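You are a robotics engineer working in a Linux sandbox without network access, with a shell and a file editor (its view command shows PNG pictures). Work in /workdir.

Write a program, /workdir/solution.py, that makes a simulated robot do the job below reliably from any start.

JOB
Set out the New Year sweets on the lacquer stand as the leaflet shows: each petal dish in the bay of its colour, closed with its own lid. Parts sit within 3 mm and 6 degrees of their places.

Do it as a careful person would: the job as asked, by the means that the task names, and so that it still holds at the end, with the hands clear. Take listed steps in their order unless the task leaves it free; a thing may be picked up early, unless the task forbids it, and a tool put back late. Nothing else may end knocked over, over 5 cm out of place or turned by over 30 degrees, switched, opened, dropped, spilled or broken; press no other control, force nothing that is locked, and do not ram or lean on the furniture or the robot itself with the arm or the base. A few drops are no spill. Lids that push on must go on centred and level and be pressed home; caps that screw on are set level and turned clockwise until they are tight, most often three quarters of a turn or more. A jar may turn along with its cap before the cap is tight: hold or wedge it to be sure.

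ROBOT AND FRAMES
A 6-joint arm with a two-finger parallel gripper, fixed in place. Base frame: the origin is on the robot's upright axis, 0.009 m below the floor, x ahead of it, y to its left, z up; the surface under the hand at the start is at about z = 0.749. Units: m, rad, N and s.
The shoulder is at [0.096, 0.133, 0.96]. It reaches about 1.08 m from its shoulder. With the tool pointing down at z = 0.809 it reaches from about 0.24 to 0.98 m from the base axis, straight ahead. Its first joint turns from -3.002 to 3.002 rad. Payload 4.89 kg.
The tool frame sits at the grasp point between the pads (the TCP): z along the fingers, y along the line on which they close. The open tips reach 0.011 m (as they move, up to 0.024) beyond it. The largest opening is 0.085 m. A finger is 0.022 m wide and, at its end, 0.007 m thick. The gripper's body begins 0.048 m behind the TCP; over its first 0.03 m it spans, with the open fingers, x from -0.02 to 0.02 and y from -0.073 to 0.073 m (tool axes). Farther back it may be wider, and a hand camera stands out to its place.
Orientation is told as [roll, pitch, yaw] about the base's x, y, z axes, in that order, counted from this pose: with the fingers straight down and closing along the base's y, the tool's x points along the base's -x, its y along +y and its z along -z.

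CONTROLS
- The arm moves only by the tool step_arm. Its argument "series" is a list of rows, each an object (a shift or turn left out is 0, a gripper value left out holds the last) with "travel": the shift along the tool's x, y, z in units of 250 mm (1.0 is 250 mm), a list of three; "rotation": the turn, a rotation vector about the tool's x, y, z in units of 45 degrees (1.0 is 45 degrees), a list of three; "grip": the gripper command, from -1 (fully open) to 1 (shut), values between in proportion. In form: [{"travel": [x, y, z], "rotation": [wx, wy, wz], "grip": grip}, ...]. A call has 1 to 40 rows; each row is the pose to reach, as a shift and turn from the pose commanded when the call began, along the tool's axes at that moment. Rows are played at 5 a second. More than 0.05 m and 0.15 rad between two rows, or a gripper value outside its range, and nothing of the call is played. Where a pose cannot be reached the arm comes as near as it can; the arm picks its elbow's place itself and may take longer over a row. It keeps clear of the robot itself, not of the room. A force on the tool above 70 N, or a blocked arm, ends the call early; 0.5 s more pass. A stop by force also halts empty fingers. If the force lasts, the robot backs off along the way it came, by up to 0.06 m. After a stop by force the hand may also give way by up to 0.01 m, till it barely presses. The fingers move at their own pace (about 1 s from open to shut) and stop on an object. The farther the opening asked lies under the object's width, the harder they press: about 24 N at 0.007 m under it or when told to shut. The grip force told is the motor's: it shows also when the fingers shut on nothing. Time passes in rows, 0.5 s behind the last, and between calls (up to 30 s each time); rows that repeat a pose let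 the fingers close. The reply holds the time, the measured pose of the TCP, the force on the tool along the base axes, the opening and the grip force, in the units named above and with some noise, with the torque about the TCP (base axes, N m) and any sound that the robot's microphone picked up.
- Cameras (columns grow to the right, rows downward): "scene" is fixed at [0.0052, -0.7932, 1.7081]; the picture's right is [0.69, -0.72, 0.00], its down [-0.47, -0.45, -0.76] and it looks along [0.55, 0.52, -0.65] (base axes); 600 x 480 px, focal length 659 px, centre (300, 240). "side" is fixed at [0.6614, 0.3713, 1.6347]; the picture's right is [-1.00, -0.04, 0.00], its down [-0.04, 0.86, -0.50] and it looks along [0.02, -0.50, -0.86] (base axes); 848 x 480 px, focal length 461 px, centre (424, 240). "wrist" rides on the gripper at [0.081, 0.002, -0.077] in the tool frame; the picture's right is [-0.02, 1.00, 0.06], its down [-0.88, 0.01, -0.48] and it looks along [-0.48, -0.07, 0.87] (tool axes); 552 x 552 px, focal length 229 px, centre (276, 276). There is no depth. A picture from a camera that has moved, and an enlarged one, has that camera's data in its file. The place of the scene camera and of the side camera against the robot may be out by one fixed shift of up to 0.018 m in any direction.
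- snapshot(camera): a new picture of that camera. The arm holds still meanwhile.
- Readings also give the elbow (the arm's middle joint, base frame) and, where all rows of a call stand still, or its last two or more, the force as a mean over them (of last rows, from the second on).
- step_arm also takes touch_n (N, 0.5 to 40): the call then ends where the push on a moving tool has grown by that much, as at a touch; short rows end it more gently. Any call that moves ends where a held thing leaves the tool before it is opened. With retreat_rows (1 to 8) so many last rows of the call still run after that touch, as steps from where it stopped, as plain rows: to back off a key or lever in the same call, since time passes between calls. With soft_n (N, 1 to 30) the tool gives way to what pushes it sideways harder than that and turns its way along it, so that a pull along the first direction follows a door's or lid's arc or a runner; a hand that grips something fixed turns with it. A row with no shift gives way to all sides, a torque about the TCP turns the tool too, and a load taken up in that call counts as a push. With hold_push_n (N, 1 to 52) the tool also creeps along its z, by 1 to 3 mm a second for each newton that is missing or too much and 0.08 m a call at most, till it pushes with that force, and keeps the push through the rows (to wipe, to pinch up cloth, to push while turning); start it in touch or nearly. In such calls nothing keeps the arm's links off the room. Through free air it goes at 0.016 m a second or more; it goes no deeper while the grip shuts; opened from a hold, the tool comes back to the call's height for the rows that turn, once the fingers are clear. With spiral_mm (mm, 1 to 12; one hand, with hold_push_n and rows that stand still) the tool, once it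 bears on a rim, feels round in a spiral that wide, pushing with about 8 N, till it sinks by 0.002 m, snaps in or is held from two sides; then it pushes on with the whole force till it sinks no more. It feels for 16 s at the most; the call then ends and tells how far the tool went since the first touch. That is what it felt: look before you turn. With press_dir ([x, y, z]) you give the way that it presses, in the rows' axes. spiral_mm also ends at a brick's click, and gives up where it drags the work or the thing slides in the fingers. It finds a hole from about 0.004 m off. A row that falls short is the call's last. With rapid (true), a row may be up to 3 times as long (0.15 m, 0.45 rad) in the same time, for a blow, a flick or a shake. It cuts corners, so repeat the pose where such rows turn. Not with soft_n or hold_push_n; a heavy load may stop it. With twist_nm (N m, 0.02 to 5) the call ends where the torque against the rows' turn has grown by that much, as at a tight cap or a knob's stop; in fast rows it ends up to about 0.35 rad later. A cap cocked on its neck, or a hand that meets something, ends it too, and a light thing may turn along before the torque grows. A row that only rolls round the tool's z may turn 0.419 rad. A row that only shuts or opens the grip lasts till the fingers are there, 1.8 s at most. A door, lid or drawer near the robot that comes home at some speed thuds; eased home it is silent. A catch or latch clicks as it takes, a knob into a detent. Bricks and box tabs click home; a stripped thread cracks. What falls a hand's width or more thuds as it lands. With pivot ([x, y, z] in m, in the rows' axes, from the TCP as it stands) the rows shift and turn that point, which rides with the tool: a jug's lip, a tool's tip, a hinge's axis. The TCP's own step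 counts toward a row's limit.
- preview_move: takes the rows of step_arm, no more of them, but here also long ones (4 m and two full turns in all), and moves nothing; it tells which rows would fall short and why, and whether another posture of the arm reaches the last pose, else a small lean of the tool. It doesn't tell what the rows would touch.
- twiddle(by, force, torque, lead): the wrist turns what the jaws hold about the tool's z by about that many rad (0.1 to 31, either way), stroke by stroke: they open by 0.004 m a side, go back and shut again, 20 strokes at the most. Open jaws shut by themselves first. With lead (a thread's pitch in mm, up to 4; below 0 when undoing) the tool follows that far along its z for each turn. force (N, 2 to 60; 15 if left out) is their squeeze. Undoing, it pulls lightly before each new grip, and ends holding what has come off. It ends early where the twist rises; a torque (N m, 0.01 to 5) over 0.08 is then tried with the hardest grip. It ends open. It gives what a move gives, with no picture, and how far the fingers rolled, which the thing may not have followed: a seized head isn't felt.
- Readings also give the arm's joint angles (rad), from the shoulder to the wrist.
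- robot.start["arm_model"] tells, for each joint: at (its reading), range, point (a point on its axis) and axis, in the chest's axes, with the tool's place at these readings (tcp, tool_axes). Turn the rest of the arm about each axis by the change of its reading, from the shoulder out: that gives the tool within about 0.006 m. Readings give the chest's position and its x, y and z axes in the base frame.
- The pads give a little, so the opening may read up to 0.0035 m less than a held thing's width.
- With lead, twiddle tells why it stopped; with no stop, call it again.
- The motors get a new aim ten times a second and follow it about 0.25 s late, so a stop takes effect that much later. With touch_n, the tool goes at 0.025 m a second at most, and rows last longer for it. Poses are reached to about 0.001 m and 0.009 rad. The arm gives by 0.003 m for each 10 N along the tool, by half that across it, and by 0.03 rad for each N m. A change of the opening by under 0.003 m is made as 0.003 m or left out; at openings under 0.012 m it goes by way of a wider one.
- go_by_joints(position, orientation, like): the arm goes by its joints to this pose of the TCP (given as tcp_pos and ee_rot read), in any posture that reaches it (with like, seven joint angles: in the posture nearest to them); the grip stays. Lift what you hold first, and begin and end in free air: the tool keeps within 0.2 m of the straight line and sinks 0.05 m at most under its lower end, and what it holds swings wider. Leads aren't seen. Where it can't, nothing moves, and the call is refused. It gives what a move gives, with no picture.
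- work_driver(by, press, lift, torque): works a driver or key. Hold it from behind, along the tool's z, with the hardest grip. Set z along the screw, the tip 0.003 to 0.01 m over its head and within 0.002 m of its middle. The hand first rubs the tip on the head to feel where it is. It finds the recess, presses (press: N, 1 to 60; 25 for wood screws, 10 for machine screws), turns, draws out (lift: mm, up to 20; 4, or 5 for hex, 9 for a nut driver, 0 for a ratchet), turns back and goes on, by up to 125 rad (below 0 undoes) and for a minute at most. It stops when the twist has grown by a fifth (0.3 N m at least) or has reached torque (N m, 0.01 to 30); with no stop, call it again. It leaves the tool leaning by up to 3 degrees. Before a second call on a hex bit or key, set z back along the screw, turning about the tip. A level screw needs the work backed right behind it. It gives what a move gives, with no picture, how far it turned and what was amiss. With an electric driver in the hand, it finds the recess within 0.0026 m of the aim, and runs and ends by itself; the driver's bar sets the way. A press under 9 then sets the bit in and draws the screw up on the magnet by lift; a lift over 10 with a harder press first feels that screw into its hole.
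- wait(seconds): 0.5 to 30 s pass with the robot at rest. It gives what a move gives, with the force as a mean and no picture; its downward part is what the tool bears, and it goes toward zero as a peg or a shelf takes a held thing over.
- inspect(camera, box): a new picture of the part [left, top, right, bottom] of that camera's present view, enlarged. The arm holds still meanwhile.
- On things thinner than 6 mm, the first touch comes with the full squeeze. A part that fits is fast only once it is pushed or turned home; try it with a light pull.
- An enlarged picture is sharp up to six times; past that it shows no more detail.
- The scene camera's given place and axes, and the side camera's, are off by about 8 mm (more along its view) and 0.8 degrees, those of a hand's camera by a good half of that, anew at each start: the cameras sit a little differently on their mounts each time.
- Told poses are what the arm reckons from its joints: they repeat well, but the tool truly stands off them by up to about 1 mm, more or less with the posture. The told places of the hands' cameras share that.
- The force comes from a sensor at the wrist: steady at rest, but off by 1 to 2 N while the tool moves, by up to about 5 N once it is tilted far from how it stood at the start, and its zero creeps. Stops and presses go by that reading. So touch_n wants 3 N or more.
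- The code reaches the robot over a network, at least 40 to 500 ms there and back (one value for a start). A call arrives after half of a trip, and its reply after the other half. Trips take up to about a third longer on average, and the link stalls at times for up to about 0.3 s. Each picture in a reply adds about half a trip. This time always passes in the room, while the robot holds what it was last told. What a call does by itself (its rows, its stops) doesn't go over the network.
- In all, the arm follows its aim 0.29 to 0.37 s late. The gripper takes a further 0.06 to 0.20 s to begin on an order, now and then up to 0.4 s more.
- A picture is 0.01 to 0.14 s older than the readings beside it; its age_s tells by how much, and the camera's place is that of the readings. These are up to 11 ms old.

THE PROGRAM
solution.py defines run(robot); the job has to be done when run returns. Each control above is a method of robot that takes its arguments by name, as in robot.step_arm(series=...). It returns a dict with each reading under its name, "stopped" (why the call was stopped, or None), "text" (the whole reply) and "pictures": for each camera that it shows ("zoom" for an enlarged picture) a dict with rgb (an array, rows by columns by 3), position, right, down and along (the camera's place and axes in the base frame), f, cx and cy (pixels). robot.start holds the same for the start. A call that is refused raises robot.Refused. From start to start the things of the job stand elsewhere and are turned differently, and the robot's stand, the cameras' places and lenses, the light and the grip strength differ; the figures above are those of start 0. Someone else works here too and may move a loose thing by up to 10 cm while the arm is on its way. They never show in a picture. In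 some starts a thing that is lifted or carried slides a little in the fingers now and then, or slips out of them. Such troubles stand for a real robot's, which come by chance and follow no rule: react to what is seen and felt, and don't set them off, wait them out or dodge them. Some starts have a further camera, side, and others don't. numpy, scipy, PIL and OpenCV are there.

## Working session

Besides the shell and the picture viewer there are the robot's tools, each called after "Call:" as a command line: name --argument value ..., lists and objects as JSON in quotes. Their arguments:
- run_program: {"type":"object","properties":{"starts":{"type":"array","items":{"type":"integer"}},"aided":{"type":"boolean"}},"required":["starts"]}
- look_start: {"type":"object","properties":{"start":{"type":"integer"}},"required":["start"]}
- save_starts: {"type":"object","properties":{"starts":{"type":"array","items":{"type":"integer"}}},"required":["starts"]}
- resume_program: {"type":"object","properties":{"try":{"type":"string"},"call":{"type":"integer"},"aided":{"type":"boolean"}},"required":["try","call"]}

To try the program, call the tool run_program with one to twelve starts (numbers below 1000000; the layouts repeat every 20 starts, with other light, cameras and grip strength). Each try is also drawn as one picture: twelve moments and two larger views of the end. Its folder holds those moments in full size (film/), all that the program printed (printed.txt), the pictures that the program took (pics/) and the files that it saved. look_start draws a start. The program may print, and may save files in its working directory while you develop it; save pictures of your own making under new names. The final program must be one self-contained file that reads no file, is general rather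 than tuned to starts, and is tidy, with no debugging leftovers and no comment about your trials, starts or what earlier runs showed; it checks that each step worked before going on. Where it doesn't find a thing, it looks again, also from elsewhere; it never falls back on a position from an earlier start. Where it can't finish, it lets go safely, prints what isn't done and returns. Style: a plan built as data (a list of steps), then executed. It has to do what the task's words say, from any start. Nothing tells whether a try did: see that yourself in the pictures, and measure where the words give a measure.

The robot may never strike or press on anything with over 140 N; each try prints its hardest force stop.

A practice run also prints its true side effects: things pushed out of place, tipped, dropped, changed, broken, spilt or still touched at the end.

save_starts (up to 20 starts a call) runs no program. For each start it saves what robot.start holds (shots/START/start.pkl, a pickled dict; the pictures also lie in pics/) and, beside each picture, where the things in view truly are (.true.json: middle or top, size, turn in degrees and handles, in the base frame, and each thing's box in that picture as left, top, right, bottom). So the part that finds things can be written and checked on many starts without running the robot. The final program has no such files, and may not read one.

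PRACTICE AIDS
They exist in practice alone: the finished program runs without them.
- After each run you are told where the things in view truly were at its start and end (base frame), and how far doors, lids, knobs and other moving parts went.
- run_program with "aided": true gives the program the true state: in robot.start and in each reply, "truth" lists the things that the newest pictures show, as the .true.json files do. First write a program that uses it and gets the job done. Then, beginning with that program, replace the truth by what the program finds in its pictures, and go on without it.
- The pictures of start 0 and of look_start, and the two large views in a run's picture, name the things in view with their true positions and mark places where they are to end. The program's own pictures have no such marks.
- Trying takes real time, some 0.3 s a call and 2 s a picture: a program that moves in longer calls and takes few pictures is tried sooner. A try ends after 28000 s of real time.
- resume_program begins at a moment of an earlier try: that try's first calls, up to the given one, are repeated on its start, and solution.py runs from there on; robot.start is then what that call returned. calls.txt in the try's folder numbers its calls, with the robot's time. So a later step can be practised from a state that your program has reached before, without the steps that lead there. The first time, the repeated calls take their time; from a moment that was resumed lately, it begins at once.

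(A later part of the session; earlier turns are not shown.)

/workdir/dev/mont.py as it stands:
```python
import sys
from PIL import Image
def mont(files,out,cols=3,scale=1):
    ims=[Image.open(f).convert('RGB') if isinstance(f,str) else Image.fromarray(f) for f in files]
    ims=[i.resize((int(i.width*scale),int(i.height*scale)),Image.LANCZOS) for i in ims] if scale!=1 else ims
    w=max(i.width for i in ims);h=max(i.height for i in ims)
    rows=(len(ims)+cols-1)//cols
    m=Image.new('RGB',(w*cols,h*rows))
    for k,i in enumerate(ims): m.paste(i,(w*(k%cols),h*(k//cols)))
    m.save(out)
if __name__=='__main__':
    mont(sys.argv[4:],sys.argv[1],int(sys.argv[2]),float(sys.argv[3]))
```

Call:
run_program --starts '[200,201,202,203,204,205,206,207,208,209,210,211]'

```text
start 200: the program ran to its end; ended at 429 s after 314 calls; force stops 0; side effects: none; picture: runs/018_start200/film.png
truly, at the start (base frame, m): lacquer sweets stand middle [0.655, -0.121, 0.762], turned -99.0 degrees; pink petal dish middle [0.415, -0.196, 0.768], turned -49.0 degrees; pink petal lid middle [0.79, -0.375, 0.765], turned -178.0 degrees; yellow petal dish middle [0.643, -0.353, 0.768], turned 42.0 degrees; yellow petal lid middle [0.579, 0.211, 0.765], turned 62.0 degrees; green petal dish middle [0.832, -0.275, 0.768], turned -57.0 degrees; green petal lid middle [0.877, -0.105, 0.765], turned -92.0 degrees; blue petal dish middle [0.809, 0.178, 0.768], turned 143.0 degrees; blue petal lid middle [0.9, 0.088, 0.765], turned -139.0 degrees; white petal dish middle [0.673, 0.098, 0.768], turned 4.0 degrees; white petal lid middle [0.69, -0.481, 0.765], turned 153.0 degrees
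truly, at the end (base frame, m): lacquer sweets stand middle [0.655, -0.121, 0.762], turned -99.0 degrees; pink petal dish middle [0.735, -0.134, 0.784], turned -9.0 degrees; pink petal lid middle [0.736, -0.135, 0.813], turned -9.0 degrees; yellow petal dish middle [0.692, -0.05, 0.784], turned 63.0 degrees; yellow petal lid middle [0.692, -0.05, 0.813], turned 63.0 degrees; green petal dish middle [0.598, -0.064, 0.784], turned 135.0 degrees; green petal lid middle [0.598, -0.064, 0.813], turned 135.0 degrees; blue petal dish middle [0.583, -0.157, 0.784], turned -153.0 degrees; blue petal lid middle [0.583, -0.157, 0.813], turned -153.0 degrees; white petal dish middle [0.668, -0.201, 0.784], turned -81.0 degrees; white petal lid middle [0.668, -0.201, 0.813], turned -81.0 degrees
Setting out the white lid: it moved as the hand came down.
All five dishes are set out and closed.

start 201: the program ran to its end; ended at 539 s after 291 calls; force stops 0; side effects: none; picture: runs/018_start201/film.png
truly, at the start (base frame, m): lacquer sweets stand middle [0.589, 0.361, 0.753], turned -38.0 degrees; pink petal dish middle [0.4, 0.477, 0.758], turned 22.0 degrees; pink petal lid middle [0.838, 0.231, 0.756], turned 112.0 degrees; yellow petal dish middle [0.687, 0.105, 0.758], turned -173.0 degrees; yellow petal lid middle [0.235, 0.532, 0.756], turned -127.0 degrees; green petal dish middle [0.628, 0.002, 0.758], turned 76.0 degrees; green petal lid middle [0.677, 0.538, 0.756], turned 142.0 degrees; blue petal dish middle [0.358, 0.58, 0.758], turned -78.0 degrees; blue petal lid middle [0.788, 0.06, 0.756], turned -129.0 degrees; white petal dish middle [0.565, 0.666, 0.758], turned 82.0 degrees; white petal lid middle [0.836, 0.352, 0.756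], turned 113.0 degrees
truly, at the end (base frame, m): lacquer sweets stand middle [0.589, 0.361, 0.753], turned -38.0 degrees; pink petal dish middle [0.641, 0.426, 0.776], turned 51.0 degrees; pink petal lid middle [0.641, 0.426, 0.804], turned 51.0 degrees; yellow petal dish middle [0.544, 0.429, 0.776], turned 123.0 degrees; yellow petal lid middle [0.544, 0.43, 0.804], turned 123.0 degrees; green petal dish middle [0.51, 0.339, 0.776], turned -165.0 degrees; green petal lid middle [0.511, 0.338, 0.804], turned -165.0 degrees; blue petal dish middle [0.586, 0.279, 0.776], turned -93.0 degrees; blue petal lid middle [0.587, 0.279, 0.804], turned -93.0 degrees; white petal dish middle [0.666, 0.332, 0.776], turned -21.0 degrees; white petal lid middle [0.667, 0.333, 0.804], turned -21.0 degrees
All five dishes are set out and closed.

start 202: the program ran to its end; ended at 450 s after 293 calls; force stops 0; side effects: none; picture: runs/018_start202/film.png
truly, at the start (base frame, m): lacquer sweets stand middle [0.632, -0.084, 0.75], turned 92.0 degrees; pink petal dish middle [0.633, 0.146, 0.755], turned -26.0 degrees; pink petal lid middle [0.539, -0.315, 0.752], turned -2.0 degrees; yellow petal dish middle [0.674, -0.361, 0.755], turned 81.0 degrees; yellow petal lid middle [0.571, 0.252, 0.752], turned -89.0 degrees; green petal dish middle [0.883, 0.246, 0.755], turned 151.0 degrees; green petal lid middle [0.933, 0.112, 0.752], turned 124.0 degrees; blue petal dish middle [0.822, -0.463, 0.755], turned -34.0 degrees; blue petal lid middle [0.893, -0.068, 0.752], turned 3.0 degrees; white petal dish middle [0.806, 0.095, 0.755], turned 174.0 degrees; white petal lid middle [0.844, -0.361, 0.752], turned -23.0 degrees
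truly, at the end (base frame, m): lacquer sweets stand middle [0.632, -0.084, 0.75], turned 92.0 degrees; pink petal dish middle [0.551, -0.087, 0.772], turned -178.0 degrees; pink petal lid middle [0.551, -0.087, 0.8], turned -178.0 degrees; yellow petal dish middle [0.61, -0.162, 0.772], turned -106.0 degrees; yellow petal lid middle [0.61, -0.162, 0.8], turned -107.0 degrees; green petal dish middle [0.699, -0.129, 0.772], turned -34.0 degrees; green petal lid middle [0.699, -0.129, 0.8], turned -34.0 degrees; blue petal dish middle [0.697, -0.035, 0.772], turned 38.0 degrees; blue petal lid middle [0.697, -0.034, 0.8], turned 38.0 degrees; white petal dish middle [0.605, -0.008, 0.772], turned 110.0 degrees; white petal lid middle [0.605, -0.008, 0.8], turned 110.0 degrees
All five dishes are set out and closed.

start 203: the program ran to its end; ended at 494 s after 339 calls; force stops 0; side effects: none; picture: runs/018_start203/film.png
truly, at the start (base frame, m): lacquer sweets stand middle [0.609, 0.272, 0.748], turned -55.0 degrees; pink petal dish middle [0.484, 0.471, 0.753], turned 34.0 degrees; pink petal lid middle [0.693, 0.001, 0.75], turned 109.0 degrees; yellow petal dish middle [0.934, 0.173, 0.753], turned 163.0 degrees; yellow petal lid middle [0.852, -0.019, 0.75], turned -149.0 degrees; green petal dish middle [0.78, 0.109, 0.753], turned -113.0 degrees; green petal lid middle [0.367, 0.668, 0.75], turned 161.0 degrees; blue petal dish middle [0.746, -0.088, 0.753], turned -68.0 degrees; blue petal lid middle [0.538, 0.694, 0.75], turned 119.0 degrees; white petal dish middle [0.539, 0.576, 0.753], turned 6.0 degrees; white petal lid middle [0.713, 0.466, 0.75], turned -23.0 degrees
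truly, at the end (base frame, m): lacquer sweets stand middle [0.609, 0.272, 0.748], turned -55.0 degrees; pink petal dish middle [0.668, 0.314, 0.768], turned 35.0 degrees; pink petal lid middle [0.669, 0.314, 0.793], turned 35.0 degrees; yellow petal dish middle [0.588, 0.342, 0.768], turned 107.0 degrees; yellow petal lid middle [0.589, 0.342, 0.793], turned 107.0 degrees; green petal dish middle [0.536, 0.274, 0.768], turned 179.0 degrees; green petal lid middle [0.537, 0.274, 0.793], turned 179.0 degrees; blue petal dish middle [0.585, 0.204, 0.768], turned -109.0 degrees; blue petal lid middle [0.585, 0.205, 0.793], turned -109.0 degrees; white petal dish middle [0.666, 0.228, 0.768], turned -37.0 degrees; white petal lid middle [0.666, 0.228, 0.793], turned -37.0 degrees
Setting out the yellow lid: it slipped out of the fingers.
All five dishes are set out and closed.

start 204: the program ran to its end; ended at 484 s after 294 calls; force stops 0; side effects: none; picture: runs/018_start204/film.png
truly, at the start (base frame, m): lacquer sweets stand middle [0.504, 0.423, 0.755], turned -33.0 degrees; pink petal dish middle [0.591, 0.659, 0.76], turned -52.0 degrees; pink petal lid middle [0.52, 0.751, 0.758], turned -45.0 degrees; yellow petal dish middle [0.721, 0.51, 0.76], turned -64.0 degrees; yellow petal lid middle [0.269, 0.526, 0.758], turned -164.0 degrees; green petal dish middle [0.739, 0.285, 0.76], turned -57.0 degrees; green petal lid middle [0.704, 0.046, 0.758], turned -53.0 degrees; blue petal dish middle [0.336, 0.744, 0.76], turned -94.0 degrees; blue petal lid middle [0.854, 0.267, 0.758], turned 177.0 degrees; white petal dish middle [0.559, 0.13, 0.76], turned -14.0 degrees; white petal lid middle [0.468, 0.611, 0.758], turned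 -145.0 degrees
truly, at the end (base frame, m): lacquer sweets stand middle [0.504, 0.423, 0.755], turned -33.0 degrees; pink petal dish middle [0.547, 0.491, 0.777], turned 57.0 degrees; pink petal lid middle [0.547, 0.491, 0.805], turned 57.0 degrees; yellow petal dish middle [0.453, 0.485, 0.777], turned 129.0 degrees; yellow petal lid middle [0.453, 0.485, 0.805], turned 129.0 degrees; green petal dish middle [0.43, 0.394, 0.777], turned -159.0 degrees; green petal lid middle [0.43, 0.394, 0.805], turned -159.0 degrees; blue petal dish middle [0.509, 0.343, 0.777], turned -86.0 degrees; blue petal lid middle [0.509, 0.343, 0.805], turned -87.0 degrees; white petal dish middle [0.583, 0.403, 0.777], turned -15.0 degrees; white petal lid middle [0.583, 0.404, 0.805], turned -15.0 degrees
All five dishes are set out and closed.

start 205: the program ran to its end; ended at 536 s after 345 calls; force stops 0; side effects: none; picture: runs/018_start205/film.png
truly, at the start (base frame, m): lacquer sweets stand middle [0.41, 0.394, 0.753], turned 65.0 degrees; pink petal dish middle [0.671, 0.089, 0.758], turned -77.0 degrees; pink petal lid middle [0.543, 0.235, 0.755], turned 72.0 degrees; yellow petal dish middle [0.507, 0.658, 0.758], turned 105.0 degrees; yellow petal lid middle [0.423, 0.748, 0.755], turned 145.0 degrees; green petal dish middle [0.279, 0.723, 0.758], turned -112.0 degrees; green petal lid middle [0.814, 0.278, 0.755], turned 179.0 degrees; blue petal dish middle [0.2, 0.708, 0.758], turned -141.0 degrees; blue petal lid middle [0.228, 0.574, 0.755], turned -88.0 degrees; white petal dish middle [0.672, 0.338, 0.758], turned -118.0 degrees; white petal lid middle [0.608, 0.591, 0.755], turned 94.0 degrees
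truly, at the end (base frame, m): lacquer sweets stand middle [0.41, 0.394, 0.753], turned 65.0 degrees; pink petal dish middle [0.344, 0.425, 0.773], turned 155.0 degrees; pink petal lid middle [0.344, 0.425, 0.799], turned 155.0 degrees; yellow petal dish middle [0.36, 0.341, 0.773], turned -133.0 degrees; yellow petal lid middle [0.36, 0.341, 0.799], turned -133.0 degrees; green petal dish middle [0.446, 0.329, 0.773], turned -61.0 degrees; green petal lid middle [0.446, 0.33, 0.799], turned -61.0 degrees; blue petal dish middle [0.483, 0.408, 0.773], turned 11.0 degrees; blue petal lid middle [0.482, 0.408, 0.799], turned 10.0 degrees; white petal dish middle [0.42, 0.468, 0.773], turned 83.0 degrees; white petal lid middle [0.42, 0.468, 0.799], turned 83.0 degrees
Setting out the white dish: it is not where it was.
Setting out the green lid: it slipped out of the fingers.
All five dishes are set out and closed.

start 206: the program ran to its end; ended at 412 s after 295 calls; force stops 0; side effects: none; picture: runs/018_start206/film.png
truly, at the start (base frame, m): lacquer sweets stand middle [0.488, 0.375, 0.743], turned -50.0 degrees; pink petal dish middle [0.739, 0.206, 0.747], turned -3.0 degrees; pink petal lid middle [0.278, 0.575, 0.745], turned -60.0 degrees; yellow petal dish middle [0.639, 0.096, 0.747], turned -22.0 degrees; yellow petal lid middle [0.846, 0.377, 0.745], turned 49.0 degrees; green petal dish middle [0.384, 0.603, 0.747], turned -122.0 degrees; green petal lid middle [0.235, 0.662, 0.745], turned 161.0 degrees; blue petal dish middle [0.591, -0.008, 0.747], turned 155.0 degrees; blue petal lid middle [0.599, 0.597, 0.745], turned -32.0 degrees; white petal dish middle [0.599, 0.176, 0.747], turned -103.0 degrees; white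 petal lid middle [0.47, 0.671, 0.745], turned 147.0 degrees
truly, at the end (base frame, m): lacquer sweets stand middle [0.488, 0.375, 0.743], turned -50.0 degrees; pink petal dish middle [0.543, 0.421, 0.762], turned 40.0 degrees; pink petal lid middle [0.543, 0.421, 0.787], turned 39.0 degrees; yellow petal dish middle [0.46, 0.441, 0.762], turned 112.0 degrees; yellow petal lid middle [0.46, 0.441, 0.787], turned 112.0 degrees; green petal dish middle [0.415, 0.369, 0.762], turned -176.0 degrees; green petal lid middle [0.415, 0.369, 0.787], turned -176.0 degrees; blue petal dish middle [0.47, 0.305, 0.762], turned -104.0 degrees; blue petal lid middle [0.469, 0.305, 0.787], turned -104.0 degrees; white petal dish middle [0.549, 0.336, 0.762], turned -32.0 degrees; white petal lid middle [0.548, 0.336, 0.787], turned -32.0 degrees
All five dishes are set out and closed.

start 207: the program ran to its end; ended at 379 s after 291 calls; force stops 0; side effects: none; picture: runs/018_start207/film.png
truly, at the start (base frame, m): lacquer sweets stand middle [0.487, 0.326, 0.76], turned -78.0 degrees; pink petal dish middle [0.391, 0.515, 0.766], turned 31.0 degrees; pink petal lid middle [0.271, 0.503, 0.763], turned -88.0 degrees; yellow petal dish middle [0.522, 0.654, 0.766], turned 79.0 degrees; yellow petal lid middle [0.762, 0.051, 0.763], turned 155.0 degrees; green petal dish middle [0.498, 0.036, 0.766], turned 165.0 degrees; green petal lid middle [0.656, -0.055, 0.763], turned 172.0 degrees; blue petal dish middle [0.448, 0.608, 0.766], turned -155.0 degrees; blue petal lid middle [0.72, 0.216, 0.763], turned 115.0 degrees; white petal dish middle [0.438, 0.748, 0.766], turned 46.0 degrees; white petal lid middle [0.692, 0.371, 0.763],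 turned 114.0 degrees
truly, at the end (base frame, m): lacquer sweets stand middle [0.487, 0.326, 0.76], turned -78.0 degrees; pink petal dish middle [0.562, 0.342, 0.782], turned 12.0 degrees; pink petal lid middle [0.562, 0.342, 0.809], turned 12.0 degrees; yellow petal dish middle [0.495, 0.403, 0.782], turned 84.0 degrees; yellow petal lid middle [0.496, 0.403, 0.809], turned 84.0 degrees; green petal dish middle [0.416, 0.357, 0.782], turned 156.0 degrees; green petal lid middle [0.417, 0.358, 0.809], turned 156.0 degrees; blue petal dish middle [0.435, 0.268, 0.782], turned -132.0 degrees; blue petal lid middle [0.435, 0.269, 0.809], turned -132.0 degrees; white petal dish middle [0.525, 0.259, 0.782], turned -60.0 degrees; white petal lid middle [0.525, 0.259, 0.809], turned -60.0 degrees
All five dishes are set out and closed.

start 208: the program ran to its end; ended at 469 s after 297 calls; force stops 0; side effects: none; picture: runs/018_start208/film.png
truly, at the start (base frame, m): lacquer sweets stand middle [0.503, 0.439, 0.748], turned -46.0 degrees; pink petal dish middle [0.509, 0.844, 0.753], turned 98.0 degrees; pink petal lid middle [0.749, 0.53, 0.75], turned 138.0 degrees; yellow petal dish middle [0.379, 0.677, 0.753], turned -47.0 degrees; yellow petal lid middle [0.463, 0.184, 0.75], turned 48.0 degrees; green petal dish middle [0.302, 0.575, 0.753], turned -6.0 degrees; green petal lid middle [0.702, 0.291, 0.75], turned -119.0 degrees; blue petal dish middle [0.788, 0.265, 0.753], turned 64.0 degrees; blue petal lid middle [0.66, 0.611, 0.75], turned -15.0 degrees; white petal dish middle [0.166, 0.683, 0.753], turned -7.0 degrees; white petal lid middle [0.945, 0.276, 0.75], turned -47.0 degrees
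truly, at the end (base frame, m): lacquer sweets stand middle [0.503, 0.439, 0.748], turned -46.0 degrees; pink petal dish middle [0.555, 0.491, 0.769], turned 44.0 degrees; pink petal lid middle [0.555, 0.491, 0.795], turned 44.0 degrees; yellow petal dish middle [0.469, 0.506, 0.769], turned 116.0 degrees; yellow petal lid middle [0.469, 0.506, 0.795], turned 116.0 degrees; green petal dish middle [0.429, 0.428, 0.769], turned -172.0 degrees; green petal lid middle [0.429, 0.428, 0.795], turned -172.0 degrees; blue petal dish middle [0.49, 0.366, 0.769], turned -100.0 degrees; blue petal lid middle [0.49, 0.366, 0.795], turned -100.0 degrees; white petal dish middle [0.568, 0.405, 0.769], turned -28.0 degrees; white petal lid middle [0.569, 0.405, 0.795], turned -28.0 degrees
All five dishes are set out and closed.

start 209: the program ran to its end; ended at 409 s after 294 calls; force stops 0; side effects: none; picture: runs/018_start209/film.png
truly, at the start (base frame, m): lacquer sweets stand middle [0.584, 0.087, 0.753], turned 35.0 degrees; pink petal dish middle [0.531, -0.128, 0.758], turned -38.0 degrees; pink petal lid middle [0.864, -0.125, 0.755], turned -1.0 degrees; yellow petal dish middle [0.714, 0.454, 0.758], turned 165.0 degrees; yellow petal lid middle [0.676, -0.156, 0.755], turned 149.0 degrees; green petal dish middle [0.423, -0.211, 0.758], turned 172.0 degrees; green petal lid middle [0.459, 0.31, 0.755], turned 7.0 degrees; blue petal dish middle [0.548, 0.352, 0.758], turned -1.0 degrees; blue petal lid middle [0.793, 0.283, 0.755], turned 106.0 degrees; white petal dish middle [0.747, -0.224, 0.758], turned -22.0 degrees; white petal lid middle [0.532, 0.53, 0.755], turned -42.0 degrees
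truly, at the end (base frame, m): lacquer sweets stand middle [0.584, 0.087, 0.753], turned 35.0 degrees; pink petal dish middle [0.542, 0.148, 0.773], turned 125.0 degrees; pink petal lid middle [0.542, 0.148, 0.799], turned 125.0 degrees; yellow petal dish middle [0.514, 0.065, 0.773], turned -163.0 degrees; yellow petal lid middle [0.514, 0.065, 0.799], turned -163.0 degrees; green petal dish middle [0.583, 0.014, 0.773], turned -91.0 degrees; green petal lid middle [0.583, 0.015, 0.799], turned -90.0 degrees; blue petal dish middle [0.654, 0.064, 0.773], turned -19.0 degrees; blue petal lid middle [0.654, 0.063, 0.799], turned -19.0 degrees; white petal dish middle [0.628, 0.146, 0.773], turned 53.0 degrees; white petal lid middle [0.628, 0.147, 0.799], turned 53.0 degrees
All five dishes are set out and closed.

start 210: the program ran to its end; ended at 427 s after 311 calls; force stops 0; side effects: none; picture: runs/018_start210/film.png
truly, at the start (base frame, m): lacquer sweets stand middle [0.478, 0.449, 0.761], turned -23.0 degrees; pink petal dish middle [0.791, 0.403, 0.766], turned 25.0 degrees; pink petal lid middle [0.622, 0.636, 0.763], turned -69.0 degrees; yellow petal dish middle [0.671, 0.316, 0.766], turned 60.0 degrees; yellow petal lid middle [0.734, 0.263, 0.763], turned -17.0 degrees; green petal dish middle [0.231, 0.835, 0.766], turned 74.0 degrees; green petal lid middle [0.682, 0.152, 0.763], turned 13.0 degrees; blue petal dish middle [0.114, 0.599, 0.766], turned -65.0 degrees; blue petal lid middle [0.509, 0.726, 0.763], turned -24.0 degrees; white petal dish middle [0.203, 0.509, 0.766], turned -177.0 degrees; white petal lid middle [0.279, 0.618, 0.763], turned -177.0 degrees
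truly, at the end (base frame, m): lacquer sweets stand middle [0.478, 0.449, 0.761], turned -23.0 degrees; pink petal dish middle [0.507, 0.517, 0.781], turned 67.0 degrees; pink petal lid middle [0.507, 0.517, 0.807], turned 67.0 degrees; yellow petal dish middle [0.423, 0.498, 0.781], turned 139.0 degrees; yellow petal lid middle [0.423, 0.498, 0.807], turned 139.0 degrees; green petal dish middle [0.414, 0.411, 0.781], turned -149.0 degrees; green petal lid middle [0.414, 0.411, 0.807], turned -149.0 degrees; blue petal dish middle [0.495, 0.378, 0.781], turned -77.0 degrees; blue petal lid middle [0.495, 0.378, 0.807], turned -77.0 degrees; white petal dish middle [0.552, 0.442, 0.781], turned -5.0 degrees; white petal lid middle [0.552, 0.443, 0.807], turned -5.0 degrees
Setting out the blue dish: it slipped out of the fingers.
All five dishes are set out and closed.

start 211: the program ran to its end; ended at 655 s after 362 calls; force stops 0; side effects: none; picture: runs/018_start211/film.png
truly, at the start (base frame, m): lacquer sweets stand middle [0.576, -0.231, 0.762], turned 141.0 degrees; pink petal dish middle [0.686, -0.49, 0.766], turned 143.0 degrees; pink petal lid middle [0.841, -0.331, 0.764], turned 73.0 degrees; yellow petal dish middle [0.91, -0.165, 0.766], turned 64.0 degrees; yellow petal lid middle [0.311, -0.465, 0.764], turned 138.0 degrees; green petal dish middle [0.507, -0.609, 0.766], turned -148.0 degrees; green petal lid middle [0.442, -0.424, 0.764], turned 69.0 degrees; blue petal dish middle [0.757, -0.089, 0.766], turned 158.0 degrees; blue petal lid middle [0.838, -0.034, 0.764], turned 146.0 degrees; white petal dish middle [0.607, -0.569, 0.766], turned -145.0 degrees; white petal lid middle [0.591, 0.077, 0.764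], turned 43.0 degrees
truly, at the end (base frame, m): lacquer sweets stand middle [0.576, -0.231, 0.762], turned 141.0 degrees; pink petal dish middle [0.528, -0.289, 0.782], turned -129.0 degrees; pink petal lid middle [0.529, -0.289, 0.808], turned -129.0 degrees; yellow petal dish middle [0.617, -0.294, 0.782], turned -57.0 degrees; yellow petal lid middle [0.617, -0.294, 0.808], turned -57.0 degrees; green petal dish middle [0.648, -0.212, 0.782], turned 15.0 degrees; green petal lid middle [0.649, -0.212, 0.808], turned 15.0 degrees; blue petal dish middle [0.58, -0.156, 0.782], turned 87.0 degrees; blue petal lid middle [0.58, -0.157, 0.808], turned 87.0 degrees; white petal dish middle [0.506, -0.204, 0.782], turned 159.0 degrees; white petal lid middle [0.507, -0.204, 0.808], turned 159.0 degrees
Setting out the yellow dish: it slipped out of the fingers.
Setting out the blue lid: it slipped out of the fingers.
All five dishes are set out and closed.
```

```bash
cd /workdir && ls runs/018_start200 runs/018_start200/film | head -40; cat runs/018_start200/printed.txt; sed -n 1,5p runs/018_start200/calls.txt | cut -c1-250; sed -n 155,200p runs/018_start200/calls.txt | cut -c1-200
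```

```text
runs/018_start200:
calls.txt
film
film.png
pics
printed.txt
solution.py

runs/018_start200/film:
00_0s.png
01_25s.png
02_53s.png
03_79s.png
04_100s.png
05_127s.png
06_157s.png
07_198s.png
08_233s.png
09_296s.png
10_349s.png
11_429s.png
Setting out the white lid: it moved as the hand came down.
All five dishes are set out and closed.
1 1.8 s step_arm
2 9.7 s step_arm
3 9.8 s inspect
4 14.8 s step_arm
5 15.9 s wait
155 239.9 s step_arm
156 241.6 s step_arm
157 243.4 s step_arm
158 243.4 s inspect
159 243.6 s inspect
160 246.7 s step_arm
161 246.7 s inspect
162 246.9 s inspect
163 247.1 s inspect
164 247.2 s inspect
165 247.3 s inspect
166 247.5 s inspect
167 247.7 s inspect
168 247.8 s inspect
169 248.0 s inspect
170 248.1 s inspect
171 248.3 s inspect
172 248.4 s inspect
173 248.6 s inspect
174 248.7 s inspect
175 248.9 s inspect
176 254.5 s step_arm
177 254.6 s inspect
178 256.4 s step_arm
179 258.6 s step_arm
180 258.6 s inspect
181 260.9 s wait
182 262.5 s step_arm
183 264.2 s step_arm
184 268.1 s step_arm
185 268.2 s snapshot
186 270.6 s step_arm
187 270.7 s snapshot
188 271.0 s inspect
189 271.2 s inspect
190 271.5 s inspect
191 274.1 s step_arm
192 274.2 s inspect
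193 274.4 s inspect
194 274.5 s inspect
195 279.9 s step_arm
196 280.0 s inspect
197 281.8 s step_arm
198 284.0 s step_arm
199 284.1 s inspect
200 286.2 s step_arm
```

View /workdir/runs/018_start200/film.png

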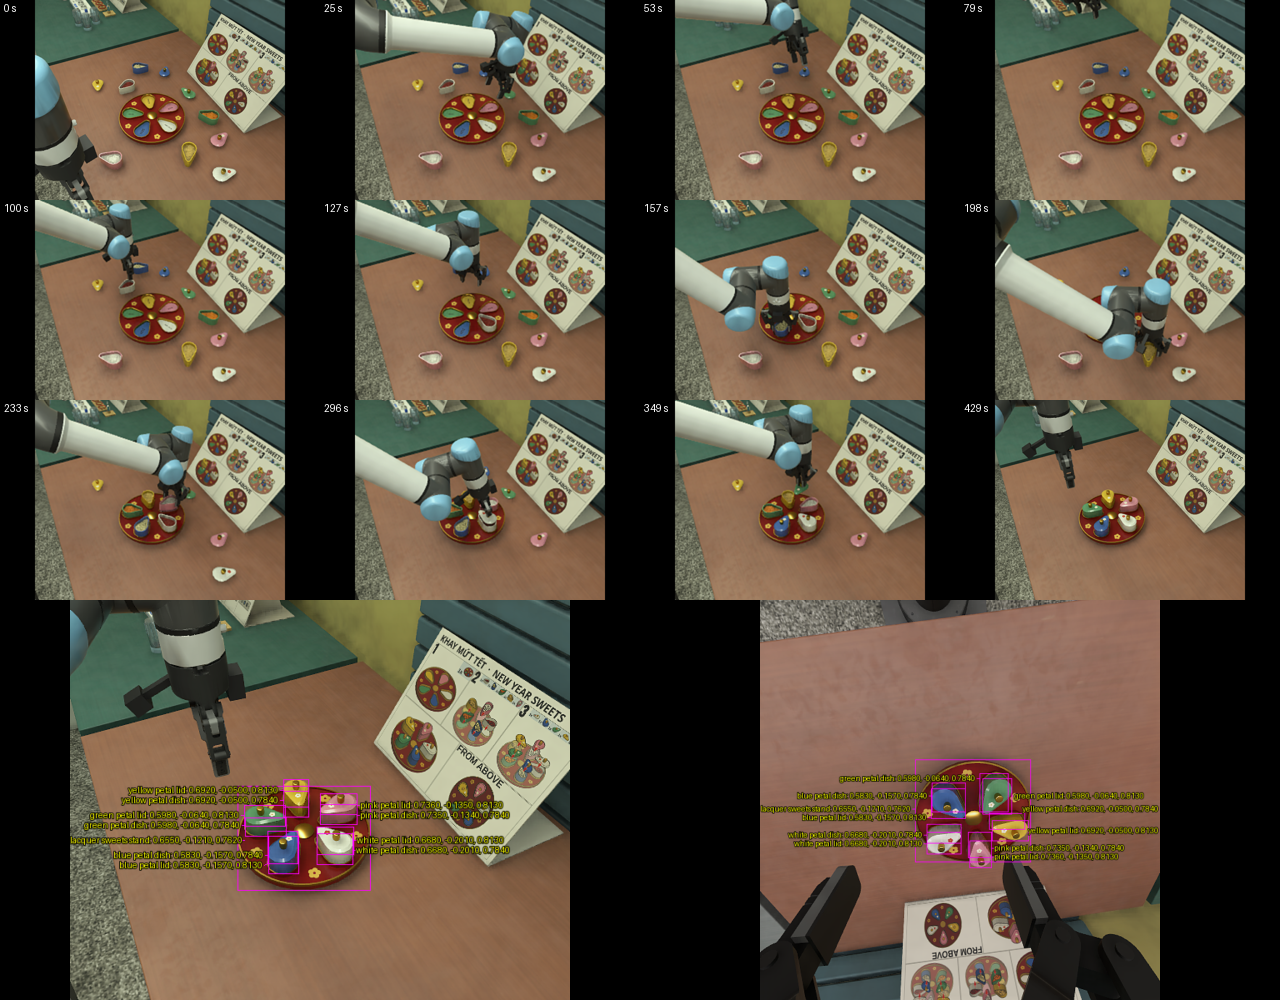

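```bash
cd /workdir && cat dev/pic.py; ls runs/018_start200/pics | sed -n 1,8p; python3 dev/pic.py 2 1 runs/018_start200 177 180 196 199
```

```text
import sys,glob,re
sys.path.insert(0,'/workdir/dev')
from mont import mont
def pics(run):
    fs=sorted((f for f in glob.glob(f'/workdir/runs/{run}/pics/*.png') if not f.split('/')[-1].startswith('000')),key=lambda f:int(f.split('/')[-1].split('_')[0]))
    ns=[int(l.split()[0]) for l in open(f'/workdir/runs/{run}/calls.txt') if re.search('inspect|snapshot',l)]
    return dict(zip(ns,fs))
if __name__=='__main__':
    fs=[]
    for a in sys.argv[3:]:
        if '_' in a: P=pics(a)
        else: fs.append(P[int(a)])
    mont(fs,'/workdir/m.png',int(sys.argv[1]),float(sys.argv[2])); print(fs)
000_scene.json
000_scene.png
000_side.json
000_side.png
000_wrist.json
000_wrist.png
004_zoom.json
004_zoom.pngTraceback (most recent call last):
  File "/workdir/dev/pic.py", line 11, in <module>
    if '_' in a: P=pics(a)
                   ~~~~^^^
  File "/workdir/dev/pic.py", line 6, in pics
    ns=[int(l.split()[0]) for l in open(f'/workdir/runs/{run}/calls.txt') if re.search('inspect|snapshot',l)]
                                   ~~~~^^^^^^^^^^^^^^^^^^^^^^^^^^^^^^^^^^
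FileNotFoundError: [Errno 2] No such file or directory: '/workdir/runs/runs/018_start200/calls.txt'
```

```bash
cd /workdir && python3 dev/pic.py 2 1 018_start200 177 180 196 199
```

```text
['/workdir/runs/018_start200/pics/206_zoom.png', '/workdir/runs/018_start200/pics/209_zoom.png', '/workdir/runs/018_start200/pics/227_zoom.png', '/workdir/runs/018_start200/pics/230_zoom.png']
```

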